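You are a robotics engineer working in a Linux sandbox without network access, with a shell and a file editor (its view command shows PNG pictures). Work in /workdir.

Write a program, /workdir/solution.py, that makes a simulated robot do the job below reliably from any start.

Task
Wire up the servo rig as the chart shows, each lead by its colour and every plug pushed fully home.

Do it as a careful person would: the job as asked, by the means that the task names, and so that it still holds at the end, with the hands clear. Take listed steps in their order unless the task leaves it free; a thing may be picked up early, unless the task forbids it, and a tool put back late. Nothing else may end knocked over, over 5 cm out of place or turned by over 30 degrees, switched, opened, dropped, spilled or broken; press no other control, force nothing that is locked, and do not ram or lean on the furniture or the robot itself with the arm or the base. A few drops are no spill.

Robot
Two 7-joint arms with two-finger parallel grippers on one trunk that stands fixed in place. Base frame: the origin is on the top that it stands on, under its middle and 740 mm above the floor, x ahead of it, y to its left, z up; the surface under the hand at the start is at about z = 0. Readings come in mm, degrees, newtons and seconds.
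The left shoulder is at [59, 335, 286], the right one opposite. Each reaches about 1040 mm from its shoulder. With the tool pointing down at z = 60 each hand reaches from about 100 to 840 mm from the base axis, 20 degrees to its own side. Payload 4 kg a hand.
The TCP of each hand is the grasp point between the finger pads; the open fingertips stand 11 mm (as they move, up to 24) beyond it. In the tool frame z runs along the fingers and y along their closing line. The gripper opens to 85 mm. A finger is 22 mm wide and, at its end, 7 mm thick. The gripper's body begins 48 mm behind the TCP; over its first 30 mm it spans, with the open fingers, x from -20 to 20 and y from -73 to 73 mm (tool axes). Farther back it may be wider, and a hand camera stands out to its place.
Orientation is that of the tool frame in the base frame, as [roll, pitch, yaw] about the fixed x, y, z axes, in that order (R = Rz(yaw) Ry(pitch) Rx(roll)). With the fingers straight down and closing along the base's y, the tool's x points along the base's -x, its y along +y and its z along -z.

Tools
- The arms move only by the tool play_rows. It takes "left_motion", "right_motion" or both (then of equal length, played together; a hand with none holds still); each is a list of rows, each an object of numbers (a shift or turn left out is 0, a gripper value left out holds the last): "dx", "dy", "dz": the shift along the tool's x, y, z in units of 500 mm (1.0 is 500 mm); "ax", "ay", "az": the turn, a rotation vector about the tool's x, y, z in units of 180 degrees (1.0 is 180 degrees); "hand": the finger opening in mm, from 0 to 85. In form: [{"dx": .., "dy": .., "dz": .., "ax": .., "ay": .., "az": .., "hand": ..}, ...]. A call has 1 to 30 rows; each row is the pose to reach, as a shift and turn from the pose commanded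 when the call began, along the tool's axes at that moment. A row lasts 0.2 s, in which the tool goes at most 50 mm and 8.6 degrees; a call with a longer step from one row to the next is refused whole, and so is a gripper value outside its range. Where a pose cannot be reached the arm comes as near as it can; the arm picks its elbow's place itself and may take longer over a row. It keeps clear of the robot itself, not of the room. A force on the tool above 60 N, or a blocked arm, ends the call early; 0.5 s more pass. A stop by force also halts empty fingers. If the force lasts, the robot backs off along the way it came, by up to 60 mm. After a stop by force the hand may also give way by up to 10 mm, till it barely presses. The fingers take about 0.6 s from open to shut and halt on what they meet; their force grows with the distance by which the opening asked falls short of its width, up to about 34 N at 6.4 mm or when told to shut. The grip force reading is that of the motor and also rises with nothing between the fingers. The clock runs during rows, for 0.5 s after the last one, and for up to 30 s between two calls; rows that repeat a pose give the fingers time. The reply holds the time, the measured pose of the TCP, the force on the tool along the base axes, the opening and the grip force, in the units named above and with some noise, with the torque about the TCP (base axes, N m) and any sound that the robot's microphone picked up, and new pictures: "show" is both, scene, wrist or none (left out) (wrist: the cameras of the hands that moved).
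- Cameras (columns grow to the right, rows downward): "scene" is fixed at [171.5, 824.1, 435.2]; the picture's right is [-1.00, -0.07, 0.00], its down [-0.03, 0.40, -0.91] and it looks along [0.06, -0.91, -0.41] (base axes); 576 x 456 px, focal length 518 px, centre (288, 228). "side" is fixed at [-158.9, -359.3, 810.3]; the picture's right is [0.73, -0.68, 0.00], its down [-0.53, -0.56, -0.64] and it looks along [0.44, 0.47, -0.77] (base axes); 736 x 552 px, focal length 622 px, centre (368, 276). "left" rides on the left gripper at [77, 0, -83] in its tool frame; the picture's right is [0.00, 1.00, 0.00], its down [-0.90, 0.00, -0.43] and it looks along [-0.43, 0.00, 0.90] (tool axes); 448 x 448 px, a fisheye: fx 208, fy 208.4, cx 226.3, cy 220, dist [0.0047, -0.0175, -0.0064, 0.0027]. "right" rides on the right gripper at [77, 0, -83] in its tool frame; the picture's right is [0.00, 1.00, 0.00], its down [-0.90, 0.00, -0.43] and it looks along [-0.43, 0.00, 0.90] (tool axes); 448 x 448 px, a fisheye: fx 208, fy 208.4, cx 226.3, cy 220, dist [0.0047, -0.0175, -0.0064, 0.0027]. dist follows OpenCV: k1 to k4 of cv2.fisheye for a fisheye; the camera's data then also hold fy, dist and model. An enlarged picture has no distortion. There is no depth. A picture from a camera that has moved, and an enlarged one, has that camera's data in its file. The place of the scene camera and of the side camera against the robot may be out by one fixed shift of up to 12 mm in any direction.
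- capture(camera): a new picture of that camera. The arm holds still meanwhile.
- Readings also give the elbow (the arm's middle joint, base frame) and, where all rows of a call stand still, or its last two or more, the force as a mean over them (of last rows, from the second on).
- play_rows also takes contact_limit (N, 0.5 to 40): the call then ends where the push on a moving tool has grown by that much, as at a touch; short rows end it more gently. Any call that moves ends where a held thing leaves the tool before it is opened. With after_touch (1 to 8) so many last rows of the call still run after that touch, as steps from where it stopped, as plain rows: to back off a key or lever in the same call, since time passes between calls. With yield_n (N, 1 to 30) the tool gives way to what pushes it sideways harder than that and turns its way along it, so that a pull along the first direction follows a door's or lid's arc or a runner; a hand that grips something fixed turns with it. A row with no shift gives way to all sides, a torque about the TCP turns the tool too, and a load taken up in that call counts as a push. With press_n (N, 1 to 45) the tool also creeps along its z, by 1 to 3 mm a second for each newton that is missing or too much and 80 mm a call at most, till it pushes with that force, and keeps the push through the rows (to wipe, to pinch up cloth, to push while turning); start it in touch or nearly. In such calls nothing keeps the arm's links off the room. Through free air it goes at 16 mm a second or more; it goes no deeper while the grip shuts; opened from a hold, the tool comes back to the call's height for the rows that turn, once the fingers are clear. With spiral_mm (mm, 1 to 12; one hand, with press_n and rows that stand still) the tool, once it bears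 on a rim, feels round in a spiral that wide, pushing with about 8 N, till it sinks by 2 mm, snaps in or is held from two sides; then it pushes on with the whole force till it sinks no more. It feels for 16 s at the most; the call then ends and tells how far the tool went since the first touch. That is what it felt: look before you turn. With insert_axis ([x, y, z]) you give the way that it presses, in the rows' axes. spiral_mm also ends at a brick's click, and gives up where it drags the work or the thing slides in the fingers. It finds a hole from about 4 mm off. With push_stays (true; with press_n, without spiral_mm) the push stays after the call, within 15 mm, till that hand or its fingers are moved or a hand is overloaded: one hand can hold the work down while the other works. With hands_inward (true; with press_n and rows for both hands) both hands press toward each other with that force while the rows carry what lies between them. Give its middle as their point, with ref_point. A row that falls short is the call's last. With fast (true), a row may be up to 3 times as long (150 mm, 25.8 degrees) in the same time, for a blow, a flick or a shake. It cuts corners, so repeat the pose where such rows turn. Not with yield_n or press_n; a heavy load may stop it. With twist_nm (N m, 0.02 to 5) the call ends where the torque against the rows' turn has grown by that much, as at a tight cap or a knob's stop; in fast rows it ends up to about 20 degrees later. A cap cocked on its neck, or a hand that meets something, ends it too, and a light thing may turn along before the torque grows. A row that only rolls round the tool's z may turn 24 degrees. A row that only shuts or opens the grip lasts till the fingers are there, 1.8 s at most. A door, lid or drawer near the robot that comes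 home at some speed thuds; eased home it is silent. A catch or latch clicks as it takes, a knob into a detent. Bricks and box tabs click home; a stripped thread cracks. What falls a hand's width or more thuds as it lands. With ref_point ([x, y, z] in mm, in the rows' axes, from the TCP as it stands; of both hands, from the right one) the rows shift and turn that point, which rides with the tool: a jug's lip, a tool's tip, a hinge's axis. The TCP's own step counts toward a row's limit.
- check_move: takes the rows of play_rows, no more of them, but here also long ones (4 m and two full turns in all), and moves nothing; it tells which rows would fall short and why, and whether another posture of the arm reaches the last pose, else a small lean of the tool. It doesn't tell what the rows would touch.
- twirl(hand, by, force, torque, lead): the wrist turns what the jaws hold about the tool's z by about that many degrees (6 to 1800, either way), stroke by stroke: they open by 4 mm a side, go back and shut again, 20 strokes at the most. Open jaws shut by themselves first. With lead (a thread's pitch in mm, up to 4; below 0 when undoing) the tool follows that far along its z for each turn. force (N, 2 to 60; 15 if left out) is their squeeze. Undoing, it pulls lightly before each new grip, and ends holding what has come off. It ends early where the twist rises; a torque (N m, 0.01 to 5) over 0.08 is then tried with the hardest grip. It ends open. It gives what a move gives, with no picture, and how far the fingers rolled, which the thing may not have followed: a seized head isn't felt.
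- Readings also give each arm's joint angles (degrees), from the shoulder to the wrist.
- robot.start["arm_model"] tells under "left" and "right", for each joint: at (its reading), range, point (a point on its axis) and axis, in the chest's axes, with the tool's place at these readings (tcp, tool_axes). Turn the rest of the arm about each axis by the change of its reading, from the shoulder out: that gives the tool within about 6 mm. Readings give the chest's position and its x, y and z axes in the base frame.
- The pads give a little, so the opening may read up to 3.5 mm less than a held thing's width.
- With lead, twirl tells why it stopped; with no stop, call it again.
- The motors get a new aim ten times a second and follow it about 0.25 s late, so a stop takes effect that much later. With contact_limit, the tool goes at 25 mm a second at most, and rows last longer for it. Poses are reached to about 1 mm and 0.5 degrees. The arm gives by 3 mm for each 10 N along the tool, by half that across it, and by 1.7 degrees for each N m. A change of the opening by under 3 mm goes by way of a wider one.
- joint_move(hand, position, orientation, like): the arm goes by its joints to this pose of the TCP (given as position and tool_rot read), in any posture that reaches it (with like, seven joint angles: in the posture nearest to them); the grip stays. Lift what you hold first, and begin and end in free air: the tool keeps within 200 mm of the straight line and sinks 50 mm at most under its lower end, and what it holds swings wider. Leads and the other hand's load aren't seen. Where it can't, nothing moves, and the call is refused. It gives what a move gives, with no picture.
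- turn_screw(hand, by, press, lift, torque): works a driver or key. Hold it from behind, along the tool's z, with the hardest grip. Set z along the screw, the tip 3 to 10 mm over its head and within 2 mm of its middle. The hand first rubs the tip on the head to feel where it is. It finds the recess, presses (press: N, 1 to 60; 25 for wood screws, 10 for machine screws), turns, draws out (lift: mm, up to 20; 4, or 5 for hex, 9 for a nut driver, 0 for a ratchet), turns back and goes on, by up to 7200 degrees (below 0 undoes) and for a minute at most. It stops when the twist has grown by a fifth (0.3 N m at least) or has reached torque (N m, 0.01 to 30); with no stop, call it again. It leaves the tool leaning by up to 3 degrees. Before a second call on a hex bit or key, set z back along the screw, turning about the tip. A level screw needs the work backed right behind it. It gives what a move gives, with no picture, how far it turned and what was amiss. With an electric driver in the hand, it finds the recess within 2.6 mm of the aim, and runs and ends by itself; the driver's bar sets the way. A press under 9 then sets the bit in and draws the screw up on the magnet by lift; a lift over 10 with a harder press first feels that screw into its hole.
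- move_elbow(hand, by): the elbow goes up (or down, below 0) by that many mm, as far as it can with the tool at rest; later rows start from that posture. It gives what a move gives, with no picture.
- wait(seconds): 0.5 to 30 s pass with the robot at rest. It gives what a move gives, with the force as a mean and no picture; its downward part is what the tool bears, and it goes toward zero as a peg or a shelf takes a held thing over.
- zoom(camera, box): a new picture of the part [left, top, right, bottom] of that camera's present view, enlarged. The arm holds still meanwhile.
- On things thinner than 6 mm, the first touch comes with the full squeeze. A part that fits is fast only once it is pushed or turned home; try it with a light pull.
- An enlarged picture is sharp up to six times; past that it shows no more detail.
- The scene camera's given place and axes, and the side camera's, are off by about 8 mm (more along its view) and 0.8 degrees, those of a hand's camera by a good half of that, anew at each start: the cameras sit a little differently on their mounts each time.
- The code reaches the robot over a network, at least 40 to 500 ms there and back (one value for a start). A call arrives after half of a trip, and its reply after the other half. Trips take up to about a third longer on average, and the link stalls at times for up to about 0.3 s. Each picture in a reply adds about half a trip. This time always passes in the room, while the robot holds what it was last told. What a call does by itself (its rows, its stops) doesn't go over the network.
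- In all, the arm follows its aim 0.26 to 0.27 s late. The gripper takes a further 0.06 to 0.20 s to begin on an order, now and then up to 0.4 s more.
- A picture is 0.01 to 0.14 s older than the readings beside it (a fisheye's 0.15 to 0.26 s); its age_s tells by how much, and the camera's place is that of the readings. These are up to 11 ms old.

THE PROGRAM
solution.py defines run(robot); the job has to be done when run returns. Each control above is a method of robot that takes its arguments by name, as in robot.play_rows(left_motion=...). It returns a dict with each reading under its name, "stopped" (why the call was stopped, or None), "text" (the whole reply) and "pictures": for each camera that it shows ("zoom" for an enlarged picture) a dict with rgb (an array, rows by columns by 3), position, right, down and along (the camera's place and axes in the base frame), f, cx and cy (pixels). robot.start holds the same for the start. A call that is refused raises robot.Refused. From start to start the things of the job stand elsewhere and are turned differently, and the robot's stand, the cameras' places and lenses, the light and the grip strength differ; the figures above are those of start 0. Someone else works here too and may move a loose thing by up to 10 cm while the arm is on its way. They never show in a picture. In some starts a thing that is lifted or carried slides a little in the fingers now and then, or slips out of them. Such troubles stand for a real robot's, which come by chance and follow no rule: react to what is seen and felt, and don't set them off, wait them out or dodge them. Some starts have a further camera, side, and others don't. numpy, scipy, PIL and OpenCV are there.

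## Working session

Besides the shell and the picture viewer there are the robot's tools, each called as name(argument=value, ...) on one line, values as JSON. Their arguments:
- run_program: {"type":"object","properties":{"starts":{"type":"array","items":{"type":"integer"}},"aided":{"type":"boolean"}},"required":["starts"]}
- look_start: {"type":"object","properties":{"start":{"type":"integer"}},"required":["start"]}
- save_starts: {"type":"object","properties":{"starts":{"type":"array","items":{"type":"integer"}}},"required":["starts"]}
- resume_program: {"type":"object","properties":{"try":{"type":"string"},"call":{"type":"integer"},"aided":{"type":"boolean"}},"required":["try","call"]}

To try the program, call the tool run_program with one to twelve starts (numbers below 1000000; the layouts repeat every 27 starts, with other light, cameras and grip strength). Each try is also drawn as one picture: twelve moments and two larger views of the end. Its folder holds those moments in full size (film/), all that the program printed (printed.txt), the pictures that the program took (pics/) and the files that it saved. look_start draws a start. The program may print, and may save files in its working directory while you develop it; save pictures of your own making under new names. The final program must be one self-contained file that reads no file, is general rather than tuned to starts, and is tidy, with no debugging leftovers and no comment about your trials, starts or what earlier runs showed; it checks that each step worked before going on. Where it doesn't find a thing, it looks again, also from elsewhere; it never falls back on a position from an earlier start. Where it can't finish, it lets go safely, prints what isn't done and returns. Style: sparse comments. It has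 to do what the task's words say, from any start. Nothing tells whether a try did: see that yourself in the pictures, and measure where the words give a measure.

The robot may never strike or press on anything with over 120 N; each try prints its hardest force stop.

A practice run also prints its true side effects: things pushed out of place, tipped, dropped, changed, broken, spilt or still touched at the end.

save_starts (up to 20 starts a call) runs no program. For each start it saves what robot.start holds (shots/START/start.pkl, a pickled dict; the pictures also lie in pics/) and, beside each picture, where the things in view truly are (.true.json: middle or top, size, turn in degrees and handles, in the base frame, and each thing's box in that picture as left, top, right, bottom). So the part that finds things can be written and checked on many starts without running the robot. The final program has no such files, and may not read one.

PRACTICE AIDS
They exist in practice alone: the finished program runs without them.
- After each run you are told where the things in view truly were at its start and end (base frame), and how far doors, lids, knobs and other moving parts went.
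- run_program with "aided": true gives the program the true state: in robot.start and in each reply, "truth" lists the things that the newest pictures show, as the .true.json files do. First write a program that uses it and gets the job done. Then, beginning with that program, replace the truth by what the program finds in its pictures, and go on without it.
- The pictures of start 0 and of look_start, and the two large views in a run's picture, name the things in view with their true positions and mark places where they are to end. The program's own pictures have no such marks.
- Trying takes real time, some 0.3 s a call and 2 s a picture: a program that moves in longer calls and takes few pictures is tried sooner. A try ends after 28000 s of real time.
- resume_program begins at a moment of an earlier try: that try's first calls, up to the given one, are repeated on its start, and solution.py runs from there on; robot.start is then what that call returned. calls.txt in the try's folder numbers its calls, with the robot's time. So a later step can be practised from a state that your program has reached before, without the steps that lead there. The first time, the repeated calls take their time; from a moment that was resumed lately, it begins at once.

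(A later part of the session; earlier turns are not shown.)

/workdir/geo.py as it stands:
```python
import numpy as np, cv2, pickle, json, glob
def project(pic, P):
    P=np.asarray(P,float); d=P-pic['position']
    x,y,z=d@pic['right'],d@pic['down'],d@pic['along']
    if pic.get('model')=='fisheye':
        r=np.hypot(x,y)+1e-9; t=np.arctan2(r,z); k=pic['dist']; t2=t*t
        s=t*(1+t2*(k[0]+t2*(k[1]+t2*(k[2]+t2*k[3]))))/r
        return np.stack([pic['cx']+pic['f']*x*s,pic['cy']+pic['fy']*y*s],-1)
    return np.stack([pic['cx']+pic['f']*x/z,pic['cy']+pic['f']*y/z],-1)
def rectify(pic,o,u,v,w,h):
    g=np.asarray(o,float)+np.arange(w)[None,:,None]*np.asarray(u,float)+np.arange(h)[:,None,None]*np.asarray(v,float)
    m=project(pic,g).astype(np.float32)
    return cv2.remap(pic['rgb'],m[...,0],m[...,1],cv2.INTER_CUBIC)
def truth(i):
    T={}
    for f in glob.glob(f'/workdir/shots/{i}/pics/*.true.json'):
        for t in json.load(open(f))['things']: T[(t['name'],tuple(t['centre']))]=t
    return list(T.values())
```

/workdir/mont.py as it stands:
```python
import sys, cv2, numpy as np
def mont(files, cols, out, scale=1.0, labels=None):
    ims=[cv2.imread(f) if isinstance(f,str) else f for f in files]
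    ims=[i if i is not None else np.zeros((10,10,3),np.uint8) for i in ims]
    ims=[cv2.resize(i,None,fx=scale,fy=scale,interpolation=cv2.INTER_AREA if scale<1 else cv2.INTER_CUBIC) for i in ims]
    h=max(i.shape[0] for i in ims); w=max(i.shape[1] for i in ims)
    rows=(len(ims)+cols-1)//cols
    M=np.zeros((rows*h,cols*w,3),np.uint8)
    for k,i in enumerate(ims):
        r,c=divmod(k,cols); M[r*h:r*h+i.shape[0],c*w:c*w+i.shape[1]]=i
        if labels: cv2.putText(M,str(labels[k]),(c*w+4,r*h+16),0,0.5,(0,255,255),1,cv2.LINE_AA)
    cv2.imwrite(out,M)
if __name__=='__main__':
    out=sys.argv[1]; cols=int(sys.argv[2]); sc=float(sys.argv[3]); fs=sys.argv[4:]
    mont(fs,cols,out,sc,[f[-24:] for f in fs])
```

run_program(starts=[0,8,18,25])

```text
start 0: the program ran to its end; ended at 52 s after 41 calls; force stops 0; side effects: none; picture: runs/004_start0/film.png
truly, at the start (base frame, mm): red lead middle [257.0, -244.0, 3.0]; red plug middle [176.0, -120.0, 7.0], turned 20.0 degrees; red plug middle [216.0, -101.0, 7.0], turned 23.0 degrees; yellow lead middle [196.0, 208.0, 3.0]; yellow plug middle [186.0, 57.0, 7.0], turned -175.0 degrees; yellow plug middle [230.0, 61.0, 7.0], turned -175.0 degrees; green lead middle [248.0, -156.0, 4.0]; green plug middle [273.0, 24.0, 7.0], turned -17.0 degrees; green plug middle [315.0, 11.0, 7.0], turned -10.0 degrees; blue lead middle [329.0, 331.0, 3.0]; blue plug middle [273.0, 193.0, 7.0], turned 166.0 degrees; blue plug middle [316.0, 183.0, 7.0], turned 166.0 degrees; wiring chart middle [580.0, 98.0, 161.0], turned -88.0 degrees; purple t-shirt middle [567.0, 550.0, 345.0]
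truly, at the end (base frame, mm): red lead middle [257.0, -244.0, 3.0]; red plug middle [176.0, -120.0, 7.0], turned 20.0 degrees; red plug middle [216.0, -101.0, 7.0], turned 23.0 degrees; yellow lead middle [196.0, 208.0, 3.0]; yellow plug middle [186.0, 57.0, 7.0], turned -175.0 degrees; yellow plug middle [230.0, 61.0, 7.0], turned -175.0 degrees; green lead middle [248.0, -156.0, 4.0]; green plug middle [273.0, 24.0, 7.0], turned -17.0 degrees; green plug middle [315.0, 11.0, 7.0], turned -10.0 degrees; blue lead middle [329.0, 331.0, 3.0]; blue plug middle [273.0, 193.0, 7.0], turned 166.0 degrees; blue plug middle [316.0, 183.0, 7.0], turned 166.0 degrees
left (np.int32(4344), np.float64(437.6289134438306), np.float64(39.26058931860035)) [ 144  113  123   37 4344]
right (np.int32(4585), np.float64(430.39825517993455), np.float64(42.54874591057796)) [ 142  116  125   41 4585]
395.39825517993455 42.54874591057796
left 0 [0.5 0.1 0. ] [0.2 0.1 0.2] [57.0, 17.1, -13.4, 125.5, 47.1, 38.7, 72.6]
left 1 [ 0.5  0.2 -0.5] [-0.3 -0.1 -0.1] [38.9, 20.2, -14.3, 131.2, 41.8, 25.2, 90.5]
left 2 [-0.4 -0.4  0.7] [ 0.1 -0.1 -0.1] [-8.6, 17.2, -31.8, 128.8, 15.0, 37.4, 146.0]
left 3 [ 0.5  0.3 -0.6] [0.1 0.  0.3] [38.9, 22.6, -6.2, 125.2, 4.5, 32.4, 41.3]
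left 4 [-0.2 -1.5  0.5] [-0.1  0.  -0.4] [58.2, 33.1, -10.1, 104.4, 26.1, 50.2, 55.4]
left 5 [-0.6  0.7  0.5] [ 0.  -0.1  0.2] [33.9, 27.5, -29.5, 124.7, 49.6, 24.1, 116.2]
left 6 [-0.5  0.8 -0.4] [ 0.1  0.1 -0.1] [35.6, 34.0, -25.5, 122.5, 29.3, 29.5, 96.9]
right 0 [-1.6  0.1 -1.8] [-0.1  0.1 -0.1] [40.4, 33.1, -46.7, 111.0, 59.8, 59.2, 59.3]
right 1 [0.3 0.2 1. ] [ 0.2 -0.1  0.3] [25.1, 34.8, -48.1, 118.0, 58.5, 47.3, 68.7]
right 2 [0.2 0.5 0. ] [-0.2 -0.1 -0. ] [-13.0, 33.0, -63.2, 122.1, 40.1, 49.3, 105.3]
right 3 [0.7 0.4 0.7] [-0.1 -0.2  0.1] [31.1, 32.0, -30.7, 112.9, 24.4, 41.4, 13.5]
right 4 [-0.2  0.2  0.2] [ 0.2  0.6 -0.2] [48.8, 45.7, -34.6, 87.3, 40.8, 66.5, 42.4]
right 5 [ 0.2 -0.6 -0.8] [-0.1 -0.5  0.1] [29.1, 42.4, -51.8, 110.9, 64.4, 44.7, 101.5]
right 6 [0.3 0.4 0.4] [-0.1  0.2 -0.1] [30.7, 46.8, -46.9, 108.1, 46.7, 46.7, 76.8]

start 8: the program ran to its end; ended at 50 s after 41 calls; force stops 0; side effects: none; picture: runs/004_start8/film.png
truly, at the start (base frame, mm): red lead middle [192.0, -156.0, 3.0]; red plug middle [167.0, -10.0, 7.0], turned 1.0 degrees; red plug middle [211.0, -9.0, 7.0], turned 1.0 degrees; yellow lead middle [336.0, 354.0, 3.0]; yellow plug middle [239.0, 239.0, 7.0], turned 148.0 degrees; yellow plug middle [276.0, 216.0, 7.0], turned 148.0 degrees; green lead middle [383.0, -243.0, 3.0]; green plug middle [352.0, -65.0, 7.0], turned 3.0 degrees; green plug middle [396.0, -63.0, 7.0], turned 3.0 degrees; blue lead middle [396.0, 275.0, 3.0]; blue plug middle [350.0, 136.0, 7.0], turned 168.0 degrees; blue plug middle [393.0, 127.0, 7.0], turned 168.0 degrees; purple t-shirt middle [617.0, 550.0, 345.0]; wiring chart middle [629.0, 56.0, 161.0], turned -90.0 degrees; light switch rocker middle [734.0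, -450.0, 403.0], turned to 7.0 degrees (shut -7.0, open 7.0)
truly, at the end (base frame, mm): red lead middle [192.0, -156.0, 3.0]; red plug middle [167.0, -10.0, 7.0], turned 1.0 degrees; red plug middle [211.0, -9.0, 7.0], turned 1.0 degrees; yellow lead middle [336.0, 354.0, 3.0]; yellow plug middle [239.0, 239.0, 7.0], turned 148.0 degrees; yellow plug middle [276.0, 216.0, 7.0], turned 148.0 degrees; green lead middle [383.0, -243.0, 3.0]; green plug middle [352.0, -65.0, 7.0], turned 3.0 degrees; green plug middle [396.0, -63.0, 7.0], turned 3.0 degrees; blue lead middle [396.0, 275.0, 3.0]; blue plug middle [350.0, 136.0, 7.0], turned 168.0 degrees; blue plug middle [393.0, 127.0, 7.0], turned 168.0 degrees; purple t-shirt middle [617.0, 550.0, 345.0]
truly, parts that move: light switch rocker turns from -7 (shut) to 7 (open) degrees: 7 at the start, 7 to 7 on the way, 7 at the end
left (np.int32(4970), np.float64(479.1975855130785), np.float64(38.05955734406439)) [ 137   92  137   38 4970]
right (np.int32(4690), np.float64(475.13134328358205), np.float64(39.79914712153516)) [ 140   94  131   38 4690]
444.1975855130785 38.05955734406439
left 0 [11.3 33.1 17.4] [-0.2  3.1 -0.3] [175.2, -41.5, 94.4, 123.9, 70.4, 70.3, 64.7]
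left 1 [-0.4  1.3 -0.7] [0.3 0.  0.2] [172.3, -50.5, 100.4, 126.8, 76.3, 66.2, 65.4]
left 2 [-0.2 -0.3 -0.2] [-0.3  0.1  0. ] [141.1, -56.7, 88.3, 123.3, 60.4, 73.4, 99.4]
left 3 [ 1.  -0.5  0.8] [ 0.1 -0.3 -0. ] [174.1, -41.5, 116.6, 119.8, 50.1, 51.1, 2.9]
left 4 [-7.5 93.8 -7.9] [-11.    5.2  39.2] [175.3, -63.0, 93.5, 115.7, 67.2, 79.0, -6.8]
left 5 [-5.7 73.2  2.3] [ -6.4  13.  117.8] [175.3, -63.0, 93.4, 115.9, 67.8, 78.9, -6.1]
left 6 [34.7 32.  45.1] [ 0.7 -3.4 74.7] [175.5, -60.6, 96.2, 116.0, 66.6, 75.4, -1.2]
right 0 [-0.6  1.3 -0.3] [ 0.2  0.1 -0.1] [-76.7, -38.7, -118.7, 108.4, -23.6, 36.1, 144.1]
right 1 [-0.4 -1.2  0.6] [-0.  -0.1 -0.1] [-96.9, -35.3, -131.6, 113.9, -29.4, 32.6, 160.7]
right 2 [1.6 0.4 1.3] [-0.2 -0.   0.4] [-132.1, -24.8, -148.0, 115.6, -18.3, 44.5, 175.4]
right 3 [-1.   0.6 -0.6] [-0.2  0.1 -0.2] [-101.7, -40.1, -128.5, 107.5, -39.4, 52.3, 82.2]
right 4 [-0.2 -0.5  0.1] [0.3 0.  0.1] [-93.3, -49.3, -133.8, 84.3, -21.5, 59.1, 99.2]
right 5 [ 0.2 -0.2  0.6] [-0.1 -0.1 -0.1] [-116.4, -32.9, -165.8, 107.6, -9.6, 26.0, 175.5]
right 6 [ 0.3  0.1 -0.5] [0.1 0.  0.1] [-112.8, -39.9, -157.5, 104.8, -22.7, 39.7, 148.4]

start 18: the program ran to its end; ended at 56 s after 41 calls; force stops 0; side effects: none; picture: runs/004_start18/film.png
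truly, at the start (base frame, mm): red lead middle [223.0, -225.0, 3.0]; red plug middle [198.0, -79.0, 7.0], turned 1.0 degrees; red plug middle [242.0, -78.0, 7.0], turned 1.0 degrees; yellow lead middle [247.0, 142.0, 3.0]; yellow plug middle [181.0, 13.0, 7.0], turned 150.0 degrees; yellow plug middle [219.0, -9.0, 7.0], turned 150.0 degrees; green lead middle [332.0, -151.0, 3.0]; green plug middle [316.0, 29.0, 7.0], turned -2.0 degrees; green plug middle [360.0, 27.0, 7.0], turned -2.0 degrees; blue lead middle [391.0, 316.0, 3.0]; blue plug middle [322.0, 184.0, 7.0], turned 161.0 degrees; blue plug middle [364.0, 170.0, 7.0], turned 161.0 degrees; wiring chart middle [637.0, 25.0, 161.0], turned -90.0 degrees; purple t-shirt middle [618.0, 550.0, 345.0]
truly, at the end (base frame, mm): red lead middle [223.0, -225.0, 3.0]; red plug middle [198.0, -79.0, 7.0], turned 1.0 degrees; red plug middle [242.0, -78.0, 7.0], turned 1.0 degrees; yellow lead middle [247.0, 142.0, 3.0]; yellow plug middle [181.0, 13.0, 7.0], turned 150.0 degrees; yellow plug middle [219.0, -9.0, 7.0], turned 150.0 degrees; green lead middle [332.0, -151.0, 3.0]; green plug middle [316.0, 29.0, 7.0], turned -2.0 degrees; green plug middle [360.0, 27.0, 7.0], turned -2.0 degrees; blue lead middle [391.0, 316.0, 3.0]; blue plug middle [322.0, 184.0, 7.0], turned 161.0 degrees; blue plug middle [364.0, 170.0, 7.0], turned 161.0 degrees; purple t-shirt middle [618.0, 550.0, 345.0]
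left (np.int32(4423), np.float64(483.19149898259104), np.float64(42.31969251639157)) [ 143   90  123   42 4423]
right (np.int32(4463), np.float64(476.0999327806408), np.float64(41.17902755993725)) [ 144   94  123   45 4463]
441.0999327806408 41.17902755993725
left 0 [-1.3 -0.4  0.6] [0.2 0.3 0.2] [40.1, 20.8, -26.3, 121.5, 52.3, 40.9, 74.7]
left 1 [0.9 0.4 0.2] [-0.4 -0.2 -0. ] [23.3, 24.9, -27.1, 125.4, 48.2, 30.0, 90.9]
left 2 [ 2.3 -1.   1.3] [ 0.3 -0.1 -0.4] [-17.6, 25.5, -43.8, 120.7, 26.1, 43.4, 137.6]
left 3 [-1.1  0.4 -1.5] [0.1 0.3 0.4] [27.0, 26.8, -16.0, 118.8, 12.0, 36.1, 38.6]
left 4 [-0.5 -1.2  0.3] [-0.1 -0.2 -0.2] [47.7, 36.5, -19.0, 99.9, 32.9, 53.5, 54.8]
left 5 [0.7 1.  0.9] [-0.   0.1  0.2] [21.5, 32.9, -39.5, 119.1, 53.7, 29.8, 119.7]
left 6 [-0.8 -0.6 -0.9] [-0.  -0.3 -0.2] [25.3, 38.3, -33.8, 117.1, 37.1, 35.2, 95.4]
right 0 [ 4.6 -0.1 -1.2] [-0.4 -0.   0. ] [40.2, 31.7, -36.9, 108.0, 56.7, 53.3, 69.8]
right 1 [-5.3 -2.3 -0.5] [ 0.2 -0.1  0.2] [26.2, 33.5, -38.8, 114.8, 53.4, 42.6, 79.5]
right 2 [ 2.1  0.9 -0.5] [ 0.2 -0.  -0.2] [-9.6, 32.8, -52.9, 115.4, 34.9, 48.8, 116.8]
right 3 [ 1.2  0.3 -2.2] [-0.1  0.3 -0.2] [31.4, 33.6, -23.3, 107.6, 18.6, 42.8, 24.8]
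right 4 [-1.5  0.6 -0.6] [-0.3 -0.1  0.2] [49.4, 45.8, -27.2, 83.7, 37.3, 65.2, 50.8]
right 5 [0.  0.6 0.4] [ 0.1 -0.4  0. ] [27.8, 41.5, -45.6, 106.9, 58.2, 41.0, 113.0]
right 6 [-1.1 -1.1 -0.2] [0.2 0.2 0.1] [29.6, 45.9, -40.7, 104.3, 40.7, 45.4, 88.4]

start 25: the program ran to its end; ended at 55 s after 41 calls; force stops 0; side effects: none; picture: runs/004_start25/film.png
truly, at the start (base frame, mm): red lead middle [343.0, -358.0, 3.0]; red plug middle [291.0, -219.0, 7.0], turned 12.0 degrees; red plug middle [334.0, -210.0, 7.0], turned 12.0 degrees; yellow lead middle [287.0, 30.0, 3.0]; yellow plug middle [202.0, -95.0, 7.0], turned 154.0 degrees; yellow plug middle [242.0, -114.0, 7.0], turned 154.0 degrees; green lead middle [358.0, -297.0, 4.0]; green plug middle [348.0, -121.0, 7.0], turned -4.0 degrees; green plug middle [391.0, -124.0, 7.0], turned -4.0 degrees; blue lead middle [300.0, 191.0, 3.0]; blue plug middle [357.0, 55.0, 7.0], turned -149.0 degrees; blue plug middle [395.0, 77.0, 7.0], turned -149.0 degrees; wiring chart middle [640.0, -38.0, 161.0], turned -90.0 degrees; purple t-shirt middle [618.0, 450.0, 345.0]
truly, at the end (base frame, mm): red lead middle [343.0, -358.0, 3.0]; red plug middle [291.0, -219.0, 7.0], turned 12.0 degrees; red plug middle [334.0, -210.0, 7.0], turned 12.0 degrees; yellow lead middle [287.0, 30.0, 3.0]; yellow plug middle [202.0, -95.0, 7.0], turned 154.0 degrees; yellow plug middle [242.0, -114.0, 7.0], turned 154.0 degrees; green lead middle [358.0, -297.0, 4.0]; green plug middle [348.0, -121.0, 7.0], turned -4.0 degrees; green plug middle [391.0, -124.0, 7.0], turned -4.0 degrees; blue lead middle [300.0, 191.0, 3.0]; blue plug middle [357.0, 55.0, 7.0], turned -149.0 degrees; blue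 plug middle [395.0, 77.0, 7.0], turned -149.0 degrees
left (np.int32(4663), np.float64(476.2607763242548), np.float64(-65.00150117949818)) [ 193   93  129   42 4663]
right (np.int32(4603), np.float64(482.32587442971976), np.float64(-68.30588746469698)) [ 194   91  131   38 4603]
441.2607763242548 -65.00150117949818
left 0 [ 1.7  0.3 -0.2] [ 0.   0.1 -0.1] [53.3, 30.0, -20.1, 104.8, 47.2, 48.3, 76.9]
left 1 [-0.8 -0.9  1.5] [-0.1 -0.   0.1] [38.7, 31.9, -23.6, 110.3, 41.6, 39.3, 89.2]
left 2 [-2.4  1.1 -1. ] [ 0.  -0.2  0.1] [4.6, 27.8, -36.2, 114.5, 23.2, 44.7, 125.5]
left 3 [ 0.  -1.  -0.5] [ 0.2 -0.1 -0.3] [43.2, 33.1, -9.9, 104.7, 8.1, 43.0, 32.8]
left 4 [2.4 1.1 1.3] [-0.1  0.2  0. ] [57.5, 45.6, -13.8, 78.9, 26.8, 63.8, 58.7]
left 5 [-1.2 -0.6  0. ] [ 0.  -0.1  0.1] [36.6, 39.7, -34.5, 102.9, 47.8, 37.6, 120.6]
left 6 [ 1.1 -1.  -1.4] [-0.   0.2  0.2] [38.9, 44.3, -28.8, 99.9, 29.1, 43.5, 97.5]
right 0 [ 3.  -0.3 -1.3] [ 0.4 -0.1 -0.2] [79.0, 17.1, 26.0, 126.9, 30.5, 25.8, 98.4]
right 1 [-0.2 -0.5  2.7] [ 0.1  0.1 -0.2] [50.4, 20.2, 11.6, 128.8, 15.7, 20.5, 125.8]
right 2 [-2.   0.3  0.8] [0.1 0.2 0.3] [11.3, 18.1, 0.1, 123.3, -0.2, 38.8, 169.2]
right 3 [ 2.2 -0.6 -1.6] [-0.5  0.1  0.1] [51.6, 25.2, 20.8, 121.9, -14.3, 35.5, 69.2]
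right 4 [-0.3  0.9  0.9] [ 0.2 -0.3  0.1] [70.3, 33.0, 17.0, 105.1, 8.4, 44.6, 78.1]
right 5 [ 0.7 -0.7 -0.6] [ 0.1 -0.2 -0.1] [37.5, 26.0, -13.2, 123.3, 27.1, 18.1, 146.3]
right 6 [-1.3  0.2  0.6] [ 0.1  0.3 -0. ] [40.6, 32.0, -7.6, 120.8, 8.0, 27.7, 125.8]
```

```bash
cd /workdir; python3 - <<'E'
import pickle
from mont import mont
for i in range(40):
    s=pickle.load(open(f'shots/{i}/start.pkl','rb'))
    print(i,[int(x) for x in s['left_joint angles']],[int(x) for x in s['right_joint angles']],[int(x) for x in s['left_elbow']],[int(x) for x in s['right_elbow']])
ims=[]
for run,h in [('004_start18','left'),('004_start25','right')]:
    for n in [f'{h}0',f'{h}1',f'{h}2',f'{h}3',f'{h}5',f'{h}6',f'z{h}0',f'z{h}6']:
        r=pickle.load(open(f'runs/{run}/{n}.pkl','rb'))
        ims.append(list(r['pictures'].values())[0]['rgb'][::-1,::-1,::-1].copy())
mont(ims,4,'v/a.png',1)
E
```

```text
0 [-10, 13, -39, 88, 8, 81, 150] [25, 10, -15, 86, 2, 83, 139] [149, 354, 696] [132, -302, 701]
1 [-33, 39, -76, 80, 38, 88, 139] [5, 23, -33, 88, 13, 72, 139] [276, 487, 612] [222, -321, 673]
2 [-7, 5, -22, 99, 2, 75, 164] [0, 21, -39, 85, 13, 78, 140] [95, 341, 704] [207, -334, 679]
3 [130, -39, 68, 93, 36, 100, 119] [-5, 16, -37, 89, 9, 78, 147] [234, 522, 614] [171, -344, 693]
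4 [-32, 20, -72, 86, 19, 87, 139] [-15, 18, -53, 84, 15, 84, 141] [175, 415, 680] [186, -369, 686]
5 [-1, 14, -31, 86, 7, 81, 149] [-36, 32, -74, 86, 31, 84, 141] [157, 337, 691] [235, -469, 642]
6 [-37, 34, -81, 82, 34, 91, 138] [0, 21, -37, 90, 13, 72, 140] [243, 480, 634] [211, -333, 680]
7 [-36, 24, -78, 93, 23, 81, 135] [16, 22, -22, 79, 8, 79, 141] [191, 435, 671] [212, -292, 676]
8 [129, -44, 80, 95, 44, 92, 129] [-10, 16, -45, 83, 11, 85, 145] [251, 549, 589] [172, -357, 691]
9 [12, 24, -27, 84, 11, 73, 138] [118, -34, 80, 90, 34, 95, 142] [231, 301, 668] [182, -526, 633]
10 [0, 20, -39, 81, 12, 83, 141] [-9, 19, -45, 91, 14, 75, 142] [201, 336, 683] [194, -358, 684]
11 [-37, 26, -80, 97, 27, 78, 132] [23, 12, -18, 87, 4, 81, 137] [203, 449, 663] [139, -301, 696]
12 [16, 36, -26, 59, 15, 87, 141] [124, -40, 80, 95, 40, 91, 134] [294, 267, 627] [223, -546, 606]
13 [-36, 17, -71, 90, 17, 84, 143] [-3, 19, -39, 87, 12, 77, 142] [153, 412, 688] [193, -345, 683]
14 [-23, 22, -49, 83, 17, 81, 153] [-2, 20, -41, 84, 13, 79, 140] [199, 401, 674] [202, -341, 684]
15 [4, 24, -36, 86, 15, 73, 136] [121, -40, 79, 98, 40, 90, 135] [231, 322, 671] [211, -556, 610]
16 [-6, 9, -27, 98, 4, 73, 158] [-2, 17, -39, 81, 11, 84, 144] [123, 341, 704] [182, -340, 688]
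17 [123, -29, 75, 94, 28, 92, 131] [-3, 19, -38, 93, 12, 71, 143] [179, 495, 656] [191, -345, 685]
18 [-23, 19, -61, 88, 16, 82, 141] [24, 11, -17, 84, 3, 84, 137] [179, 393, 686] [140, -300, 697]
19 [-17, 22, -38, 91, 14, 71, 156] [1, 19, -37, 79, 12, 85, 141] [207, 383, 677] [200, -331, 681]
20 [-17, 28, -48, 85, 21, 76, 147] [-2, 18, -38, 85, 11, 79, 143] [241, 394, 661] [188, -341, 686]
21 [-5, 23, -45, 92, 17, 71, 137] [-20, 33, -61, 80, 29, 83, 139] [218, 351, 674] [267, -416, 643]
22 [-14, 11, -38, 100, 7, 70, 154] [27, 12, -15, 87, 3, 79, 137] [140, 359, 698] [142, -291, 696]
23 [-6, 20, -41, 94, 14, 70, 141] [-40, 21, -80, 88, 21, 88, 139] [198, 356, 681] [168, -434, 679]
24 [-30, 32, -62, 82, 28, 81, 147] [0, 20, -37, 89, 13, 74, 141] [248, 448, 644] [204, -335, 680]
25 [8, 20, -29, 82, 10, 80, 142] [126, -35, 85, 90, 35, 92, 140] [204, 314, 684] [207, -516, 633]
26 [1, 22, -37, 89, 13, 73, 139] [-37, 40, -74, 84, 39, 84, 142] [214, 330, 673] [270, -499, 608]
27 [-33, 19, -69, 95, 18, 78, 141] [0, 20, -36, 89, 12, 74, 141] [167, 415, 683] [203, -335, 680]
28 [-27, 35, -62, 81, 31, 81, 145] [26, 12, -15, 88, 3, 79, 138] [267, 446, 634] [143, -295, 699]
29 [-17, 21, -37, 91, 13, 71, 157] [3, 22, -36, 87, 13, 74, 138] [198, 380, 678] [216, -327, 678]
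30 [-17, 27, -47, 87, 20, 74, 147] [-16, 32, -55, 80, 26, 80, 140] [241, 396, 663] [265, -396, 645]
31 [-32, 19, -66, 99, 18, 73, 142] [12, 22, -26, 79, 9, 80, 140] [166, 409, 686] [212, -299, 677]
32 [3, 14, -26, 85, 6, 81, 149] [-39, 25, -86, 86, 25, 91, 133] [166, 329, 689] [188, -448, 669]
33 [-40, 23, -62, 94, 21, 74, 154] [9, 23, -31, 84, 12, 74, 138] [176, 444, 673] [224, -311, 673]
34 [-9, 17, -39, 99, 11, 67, 146] [23, 10, -17, 83, 3, 85, 138] [179, 357, 689] [134, -305, 698]
35 [-3, 10, -27, 87, 4, 84, 155] [25, 12, -17, 84, 3, 83, 136] [130, 340, 700] [143, -299, 699]
36 [18, 36, -23, 61, 13, 84, 141] [-47, 28, -82, 82, 28, 92, 147] [299, 260, 626] [188, -482, 655]
37 [-11, 21, -47, 96, 16, 69, 140] [-10, 16, -46, 82, 11, 85, 145] [201, 365, 679] [171, -360, 691]
38 [-7, 6, -25, 94, 3, 78, 160] [-2, 20, -39, 88, 13, 75, 141] [108, 341, 706] [203, -341, 680]
39 [14, 35, -27, 61, 15, 86, 141] [-44, 33, -71, 84, 31, 85, 152] [295, 276, 631] [216, -496, 640]
```

View /workdir/v/a.png

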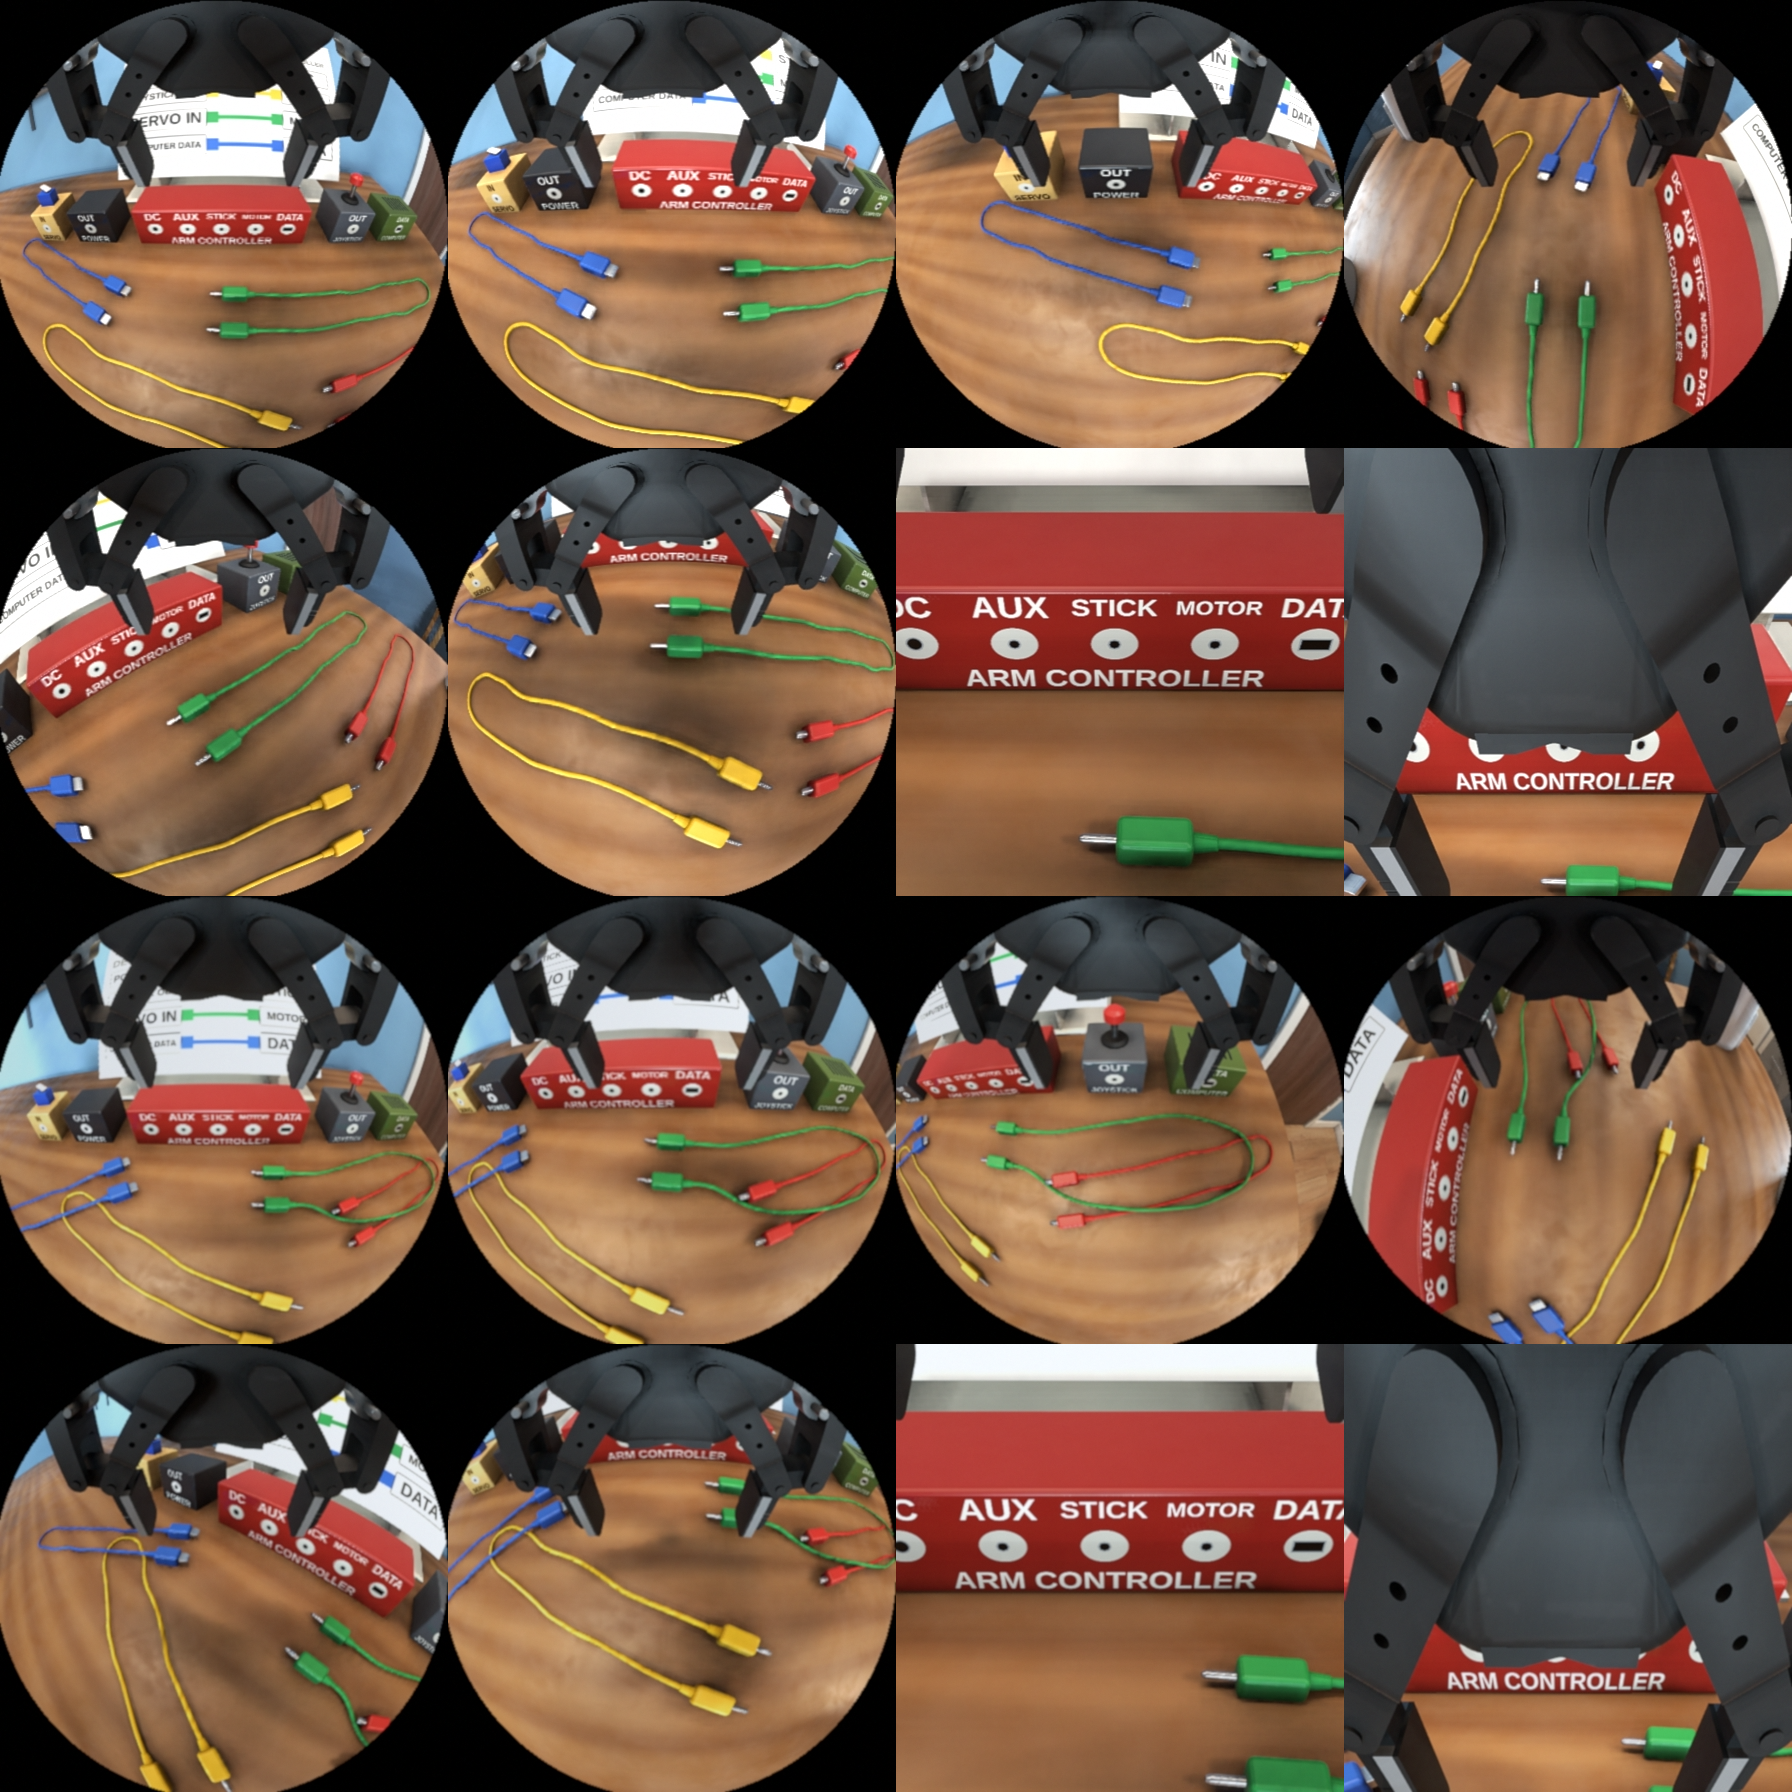

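```bash
cd /workdir; cat > ba.py <<'E'
from geo import *
from scipy.spatial.transform import Rotation as Rot
from scipy.optimize import least_squares
from scipy import ndimage
RING=10.5
def rings(pic,fx,fy,span=420,zc=28,zs=30):
    w,h=2*span,2*zs
    a=rectify(pic,[fx,fy+span,zc+zs],[0,-1,0],[0,0,-1],w,h).min(2).astype(np.float32)
    yy,xx=np.mgrid[-13:14,-13:14]; r=np.hypot(xx,yy)
    T=cv2.GaussianBlur(((r<RING)&(r>2.5)).astype(np.float32),(0,0),1.0)
    sc=cv2.matchTemplate(a,T,cv2.TM_CCOEFF_NORMED)
    pk=(sc==ndimage.maximum_filter(sc,15))&(sc>0.55)
    out=[]
    for i,j in zip(*np.nonzero(pk)):
        c=np.array([fx,fy+span-(j+13),zc+zs-(i+13)],float)
        q=refine(pic,c)
        if q is not None: out.append((q[0],q[1],q[2],sc[i,j]))
    return out
def refine(pic,c):
    g=pic['rgb'].min(2).astype(np.float32)
    th=np.linspace(0,2*np.pi,48,endpoint=False); rr=np.arange(7,14.01,0.1)
    D=np.stack([0*th,np.cos(th),np.sin(th)],1)
    for it in range(3):
        uv=project(pic,c+D[:,None]*rr[None,:,None])
        if uv.min()<1 or uv.max()>446: return None
        pr=ndimage.map_coordinates(g,[uv[...,1],uv[...,0]],order=1)
        gr=-ndimage.gaussian_filter1d(pr,5,axis=1,order=1)
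        k=gr.argmax(1); e=rr[k]
        A=np.stack([1+0*th,np.cos(th),np.sin(th),np.cos(2*th),np.sin(2*th)],1)
        wt=np.ones(len(th))
        for _ in range(4):
            x=np.linalg.lstsq(A*wt[:,None],e*wt,rcond=None)[0]; res=e-A@x; wt=1/np.sqrt(1+(res/0.3)**2)
        c=c+[0,x[1],x[2]]
    rms=np.sqrt(np.mean(res**2))
    if rms>0.45 or abs(x[0]-RING)>1.5: return None
    return c,x[0],rms
def fix(pic,x):
    C=np.stack([pic['right'],pic['down'],pic['along']],1)
    u,_,vt=np.linalg.svd(C); C=u@vt
    p=dict(pic); p['position']=pic['position']+C@x[:3]
    C=C@Rot.from_rotvec(np.radians(x[3:6])).as_matrix(); p['right'],p['down'],p['along']=C.T
    return p
if __name__=='__main__':
  np.set_printoptions(precision=2,suppress=True,linewidth=200)
  for run,fx,fy in [('004_start0',400,41),('004_start8',448,39),('004_start18',448,42),('004_start25',448,-66)]:
    for h in ['left','right']:
        obs=[]
        for f in sorted(glob.glob(f'runs/{run}/*{h}?.pkl')):
            pic=list(pickle.load(open(f,'rb'))['pictures'].values())[0]
            for c,r,rms,s in rings(pic,fx,fy): obs.append((pic,c,project(pic,c),r,f[-10:-4]))
        nom=np.array([300,198,90,45,0,-45,-90,-190,-300.])
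        ids=[np.argmin(abs(nom+fy-o[1][1])) for o in obs]
        def res(x):
            S=x[6:].reshape(-1,3)
            r=[(project(fix(o[0],x),S[i])-o[2])*(1 if 'model' in o[0] else 0.7) for o,i in zip(obs,ids)]
            return np.r_[np.ravel(r),x[:3]/30,x[3:6]/3,(x[6:]-x0[6:])/1000]
        x0=np.r_[np.zeros(6),np.stack([fx+0*nom,nom+fy,28+0*nom],1).ravel()]
        s=least_squares(res,x0,loss='soft_l1',f_scale=0.3)
        r=s.fun[:2*len(obs)].reshape(-1,2)
        print(run,h,len(obs),np.bincount(ids,minlength=9),'rms',np.sqrt((r**2).mean()).round(3),s.x[:6],'R',np.median([o[3] for o in obs]).round(2))
        print(s.x[6:].reshape(-1,3).T)
        names=sorted(set(o[4] for o in obs)); print({n:r[[o[4]==n for o in obs]].mean(0).round(2).tolist() for n in names})
E
python3 ba.py
```

```text
004_start0 left 46 [2 3 6 8 8 8 7 3 1] rms 0.254 [ -0.97  -4.01 -10.72   0.26  -0.     0.27] R 9.5
[[ 393.53  394.89  394.7   395.07  395.03  394.89  394.92  394.54  388.77]
 [ 346.6   238.96  128.82   84.18   39.05   -6.02  -51.29 -161.46 -268.38]
 [  30.9    29.41   29.68   29.73   29.77   29.85   29.72   30.12   32.95]]
{'/left0': [0.37, 0.31], '/left1': [0.22, 0.04], '/left2': [-0.04, 0.22], '/left3': [0.1, 0.19], '/left4': [0.07, -0.04], '/left5': [-0.11, 0.16], '/left6': [0.08, -0.05], 'zleft0': [-0.3, -0.2], 'zleft1': [-0.14, -0.31], 'zleft3': [-0.18, -0.14]}
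004_start0 right 50 [ 0  4  6  9 11  9  5  4  2] rms 0.325 [-0.52  0.51 -3.34  0.1  -0.08  0.35] R 10.25
[[ 400.    396.46  395.36  394.99  395.16  395.07  394.85  394.91  395.75]
 [ 341.    241.59  130.41   85.26   40.31   -4.79  -50.03 -159.99 -275.15]
 [  28.     32.15   32.71   33.36   32.95   33.18   32.94   33.04   32.53]]
{'right0': [0.17, 0.14], 'right1': [-0.23, -0.18], 'right2': [0.14, 0.08], 'right3': [0.14, -0.03], 'right4': [-0.07, -0.05], 'right5': [0.34, 0.27], 'right6': [-0.43, 0.43]}
004_start8 left 47 [ 0  5  3  9 11 11  7  1  0] rms 0.252 [-1.5   3.38  4.38  0.57 -0.21 -0.05] R 10.71
[[ 448.    444.95  444.23  444.4   444.02  443.71  443.43  441.78  448.  ]
 [ 339.    238.97  128.79   84.17   39.3    -5.51  -50.32 -158.24 -261.  ]
 [  28.     31.47   32.19   32.42   32.73   33.05   33.3    34.35   28.  ]]
{'/left0': [0.35, 0.44], '/left1': [0.19, 0.17], '/left2': [-0.1, 0.11], '/left3': [0.09, 0.08], '/left4': [0.12, -0.07], '/left5': [0.25, 0.18], '/left6': [0.01, 0.21], 'zleft0': [-0.09, -0.1], 'zleft1': [-0.18, -0.55], 'zleft3': [-0.15, -0.11], 'zleft6': [-0.36, -0.33]}
004_start8 right 55 [ 1  1  8 11 11 11  6  4  2] rms 0.368 [-1.64 -2.52  6.85 -0.67  0.02  0.42] R 10.15
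[[ 442.81  446.72  446.8   446.31  446.24  446.12  445.9   445.8   445.24]
 [ 343.31  241.25  130.33   85.29   40.3    -4.74  -49.89 -160.06 -275.02]
 [  30.65   29.09   27.98   28.5    28.53   28.58   28.16   28.11   28.56]]
{'right0': [0.4, 0.18], 'right1': [-0.2, -0.09], 'right2': [0.18, 0.35], 'right3': [0.01, -0.04], 'right4': [-0.26, 0.16], 'right5': [0.07, 0.01], 'right6': [0.23, -0.04]}
004_start18 left 48 [2 3 6 8 9 9 7 4 0] rms 0.269 [ -1.99  -3.25 -10.26  -0.12   0.15  -0.1 ] R 9.65
[[ 444.76  445.9   445.87  445.84  445.81  445.57  445.44  445.    448.  ]
 [ 348.33  240.52  130.52   85.68   40.65   -4.3   -49.37 -159.22 -258.  ]
 [  33.2    31.9    31.85   32.16   32.06   32.15   32.1    32.13   28.  ]]
{'/left0': [0.09, 0.32], '/left1': [0.21, 0.16], '/left2': [-0.01, 0.03], '/left3': [0.08, 0.11], '/left4': [0.14, -0.05], '/left5': [0.05, 0.16], '/left6': [0.13, -0.09], 'zleft0': [-0.67, -0.26], 'zleft1': [-0.09, -0.75], 'zleft3': [-0.2, -0.08]}
004_start18 right 43 [1 3 7 6 9 8 4 3 2] rms 0.295 [ 0.22  2.71  0.56  0.    0.38 -0.04] R 10.21
[[ 441.64  444.39  443.8   444.09  443.86  443.74  444.45  444.64  444.83]
 [ 347.81  240.47  129.94   85.01   40.14   -4.61  -50.15 -160.21 -275.62]
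 [  32.45   30.66   31.55   31.31   31.68   31.92   30.82   30.78   30.5 ]]
{'right0': [-0.02, -0.08], 'right1': [-0.06, 0.16], 'right2': [0.1, 0.13], 'right3': [0.0, -0.06], 'right4': [0.06, 0.34], 'right5': [0.24, -0.04], 'right6': [-0.0, 0.0]}
004_start25 left 44 [ 0  2  4  9 11  6  9  2  1] rms 0.244 [ 0.79  1.2   5.17 -0.03 -0.02 -0.2 ] R 10.2
[[ 448.    444.73  445.42  445.33  445.28  445.68  445.44  443.46  441.63]
 [ 234.    139.31   29.44  -15.56  -60.73 -105.91 -151.05 -260.07 -371.65]
 [  28.     30.43   29.99   30.31   30.41   29.96   30.39   32.32   32.34]]
{'/left0': [0.29, 0.27], '/left1': [0.24, 0.1], '/left2': [0.1, 0.1], '/left3': [0.1, 0.08], '/left4': [0.04, 0.24], '/left5': [0.01, 0.08], '/left6': [0.33, 0.09], 'zleft0': [-0.34, -0.2], 'zleft1': [-0.28, -0.54], 'zleft3': [-0.11, -0.11], 'zleft6': [-0.13, -0.22]}
004_start25 right 47 [0 3 6 8 9 9 6 3 3] rms 0.274 [-0.41  0.4  -8.82  0.11  0.16 -0.42] R 10.08
[[ 448.    445.48  445.11  444.62  444.9   445.05  445.05  445.49  443.96]
 [ 234.    140.92   30.62  -14.49  -59.43 -104.34 -149.39 -259.95 -372.09]
 [  28.     30.63   30.88   31.82   31.58   31.59   31.45   30.95   32.69]]
{'right0': [0.04, 0.0], 'right1': [-0.03, 0.09], 'right2': [0.22, 0.09], 'right3': [0.03, -0.03], 'right4': [0.02, 0.03], 'right5': [0.2, 0.14], 'right6': [-0.43, -0.18]}
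```

```bash
cd /workdir; cat > ba2.py <<'E'
from ba import *
import ba
ba.RING=10
np.set_printoptions(precision=2,suppress=True,linewidth=200)
nom=np.array([307,200,90,45,0,-45,-90,-200,-315.])
sets=[]
for run,fx,fy in [('004_start0',395,40),('004_start8',445,40),('004_start18',445,40),('004_start25',445,-60)]:
    for h in ['left','right']:
        views=[]
        for f in sorted(glob.glob(f'runs/{run}/*{h}?.pkl')):
            pic=list(pickle.load(open(f,'rb'))['pictures'].values())[0]
            rs=[r for r in rings(pic,fx,fy)]
            if not rs: continue
            C=np.array([r[0] for r in rs]); ids=np.abs(nom[None]+fy-C[:,1:2]).argmin(1)
            views.append((pic,project(pic,C),ids,f[-10:-4]))
        sets.append((run,h,fx,fy,views))
def res(x,det=False):
    out=[]
    for k,(run,h,fx,fy,views) in enumerate(sets):
        c=x[16+9*k:25+9*k]
        S=np.stack([fx+c[6]+0*nom,fy+c[7]+nom+x[6:15],30+c[8]+0*nom],1)
        for pic,uv,ids,n in views:
            p=fix(pic,c)
            if 'model' in pic: p['f']*=1+x[4]/100; p['fy']*=1+x[4]/100
            else: p['f']*=1+x[5]/100
            r=project(p,S[ids])+(x[0:2] if 'model' in pic else x[2:4])-uv
            if det: print(run,n,len(r),r.mean(0),r.std(0),pic['age_s'])
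            out.append(r.ravel())
        out.append(np.r_[c[:3]/50,c[3:6]/5])
    out.append(x[6:16]/3)
    return np.concatenate(out)
s=least_squares(res,np.zeros(16+9*8),loss='soft_l1',f_scale=0.15)
print(s.x[:6],s.x[6:15]+nom); print(s.x[16:].reshape(8,9)); print(np.sqrt((s.fun**2).mean()))
res(s.x,True)
E
python3 ba2.py | head -56
```

```text
[-0.57 -0.51 -0.36 -0.21  0.    0.08] [ 309.7   200.     89.89   44.9    -0.06  -45.05  -90.11 -200.03 -314.99]
[[ -1.11  -4.59 -10.36   0.24  -0.08   0.26  -0.34  -0.97  -0.23]
 [ -0.3   -0.01  -2.47   0.2   -0.24   0.36   0.13   0.29   2.2 ]
 [ -2.26   1.64   5.22   0.45  -0.15  -0.1   -0.6   -1.03   0.99]
 [ -1.97  -2.64   6.19  -0.7   -0.01   0.37   1.02   0.33  -0.85]
 [ -2.15  -4.28  -8.87  -0.05   0.03  -0.14   0.69   0.47   0.73]
 [  0.41   2.25   0.52   0.02   0.19   0.06  -0.82   0.     1.13]
 [  0.58   0.5    5.3   -0.14  -0.11  -0.14  -0.06  -0.86   0.66]
 [ -0.18  -0.2   -8.05   0.21  -0.03  -0.3    0.19   0.44   0.36]]
0.23188430643343108
004_start0 /left0 7 [0.25 0.03] [0.09 0.07] 0.165
004_start0 /left1 8 [ 0.05 -0.15] [0.15 0.05] 0.195
004_start0 /left2 4 [-0.33  0.09] [0.11 0.08] 0.195
004_start0 /left3 5 [-0.08  0.01] [0.16 0.1 ] 0.183
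004_start0 /left4 6 [ 0.01 -0.19] [0.11 0.12] 0.175
004_start0 /left5 6 [-0.2   0.04] [0.24 0.06] 0.165
004_start0 /left6 2 [-0.06 -0.3 ] [0.05 0.22] 0.192
004_start0 zleft0 3 [ 0.15 -0.02] [0.07 0.03] 0.165
004_start0 zleft1 4 [-0.1   0.11] [0.05 0.01] 0.184
004_start0 zleft3 4 [-0.04 -0.02] [0.06 0.14] 0.183
004_start0 right0 7 [0.16 0.06] [0.14 0.11] 0.179
004_start0 right1 8 [-0.07 -0.18] [0.05 0.14] 0.186
004_start0 right2 6 [0.01 0.01] [0.06 0.06] 0.171
004_start0 right3 5 [ 0.22 -0.06] [0.07 0.02] 0.192
004_start0 right4 6 [-0.33 -0.16] [0.29 0.07] 0.174
004_start0 right5 6 [0.11 0.13] [0.2  0.08] 0.173
004_start0 right6 2 [-0.55  0.13] [0.05 0.6 ] 0.167
004_start0 right0 3 [ 0.51 -0.03] [0.07 0.06] 0.188
004_start0 right1 3 [-0.33  0.02] [0.15 0.02] 0.175
004_start0 right3 4 [-0.02  0.04] [0.02 0.05] 0.181
004_start0 right6 1 [-1.35  2.53] [0. 0.] 0.166
004_start8 /left0 5 [0.09 0.17] [0.07 0.07] 0.175
004_start8 /left1 7 [0.08 0.02] [0.11 0.1 ] 0.199
004_start8 /left2 4 [-0.22  0.09] [0.1  0.12] 0.189
004_start8 /left3 6 [0.   0.07] [0.25 0.08] 0.202
004_start8 /left4 4 [-0.09 -0.35] [0.08 0.08] 0.186
004_start8 /left5 5 [ 0.11 -0.02] [0.16 0.18] 0.19
004_start8 /left6 3 [-0.27 -0.07] [0.12 0.15] 0.175
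004_start8 zleft0 4 [-0.07  0.  ] [0.06 0.01] 0.205
004_start8 zleft1 3 [ 0.16 -0.24] [0.21 0.12] 0.195
004_start8 zleft3 4 [0.04 0.14] [0.04 0.03] 0.175
004_start8 zleft6 2 [-0.03 -0.08] [0.01 0.08] 0.205
004_start8 right0 6 [0.75 0.39] [0.08 0.15] 0.199
004_start8 right1 7 [-0.07  0.  ] [0.09 0.08] 0.204
004_start8 right2 6 [0.04 0.25] [0.14 0.07] 0.207
004_start8 right3 5 [-0.15  0.04] [0.05 0.03] 0.188
004_start8 right4 6 [-0.77 -0.02] [0.42 0.11] 0.209
004_start8 right5 6 [ 0.04 -0.14] [0.1  0.05] 0.2
004_start8 right6 6 [ 0.   -0.44] [0.24 0.22] 0.203
004_start8 right0 3 [-0.04 -0.08] [0.04 0.08] 0.219
004_start8 right1 3 [-0.24 -0.02] [0.14 0.02] 0.214
004_start8 right3 4 [ 0.09 -0.04] [0.06 0.02] 0.214
004_start8 right6 4 [0.45 0.23] [0.35 0.3 ] 0.189
004_start18 /left0 7 [-0.02  0.1 ] [0.12 0.07] 0.177
004_start18 /left1 8 [0.07 0.05] [0.06 0.1 ] 0.18
004_start18 /left2 5 [-0.25 -0.01] [0.11 0.06] 0.182
```

```bash
cd /workdir; python3 - <<'E'
from ba import *
def L(run,n,c):
    p=fix(list(pickle.load(open(f'runs/{run}/{n}.pkl','rb'))['pictures'].values())[0],np.array(c)); p['cx']-=.5;p['cy']-=.5; return p
cl=[-1.11,-4.59,-10.36,0.24,-0.08,0.26]; cr=[-0.3,-0.01,-2.47,0.2,-0.24,0.36]
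def grid(a,s,step):
    a=a.copy()
    for i in range(0,a.shape[0],int(step*s)): a[i,::4]=(0,255,255)
    for i in range(0,a.shape[1],int(step*s)): a[::4,i]=(0,255,255)
    return a
a=rectify(L('004_start0','left1',cl),[395,400,120],[0,-.25,0],[0,0,-.25],1440,520)
b=rectify(L('004_start0','right1',cr),[395,40,120],[0,-.25,0],[0,0,-.25],1440,520)
ims=[grid(a,4,20),grid(b,4,20)]
row=[]
for n,c,cen,yaw in [('left3',cl,(273,24),-17),('left3',cl,(273,193),166),('left4',cl,(216,-101),23),('left3',cl,(230,61),-175)]:
    t=np.radians(yaw+90); d=np.array([np.cos(t),np.sin(t),0]); e=np.array([d[1],-d[0],0])
    p=L('004_start0',n,c)
    row.append(grid(rectify(p,np.array([*cen,7])+d*40-e*30,e/6,-d/6,360,480),6,10))
ims.append(np.hstack(row))
cv2.imwrite('v/a.png',np.vstack(ims)[...,::-1])
E
```

```text
(no output)
```

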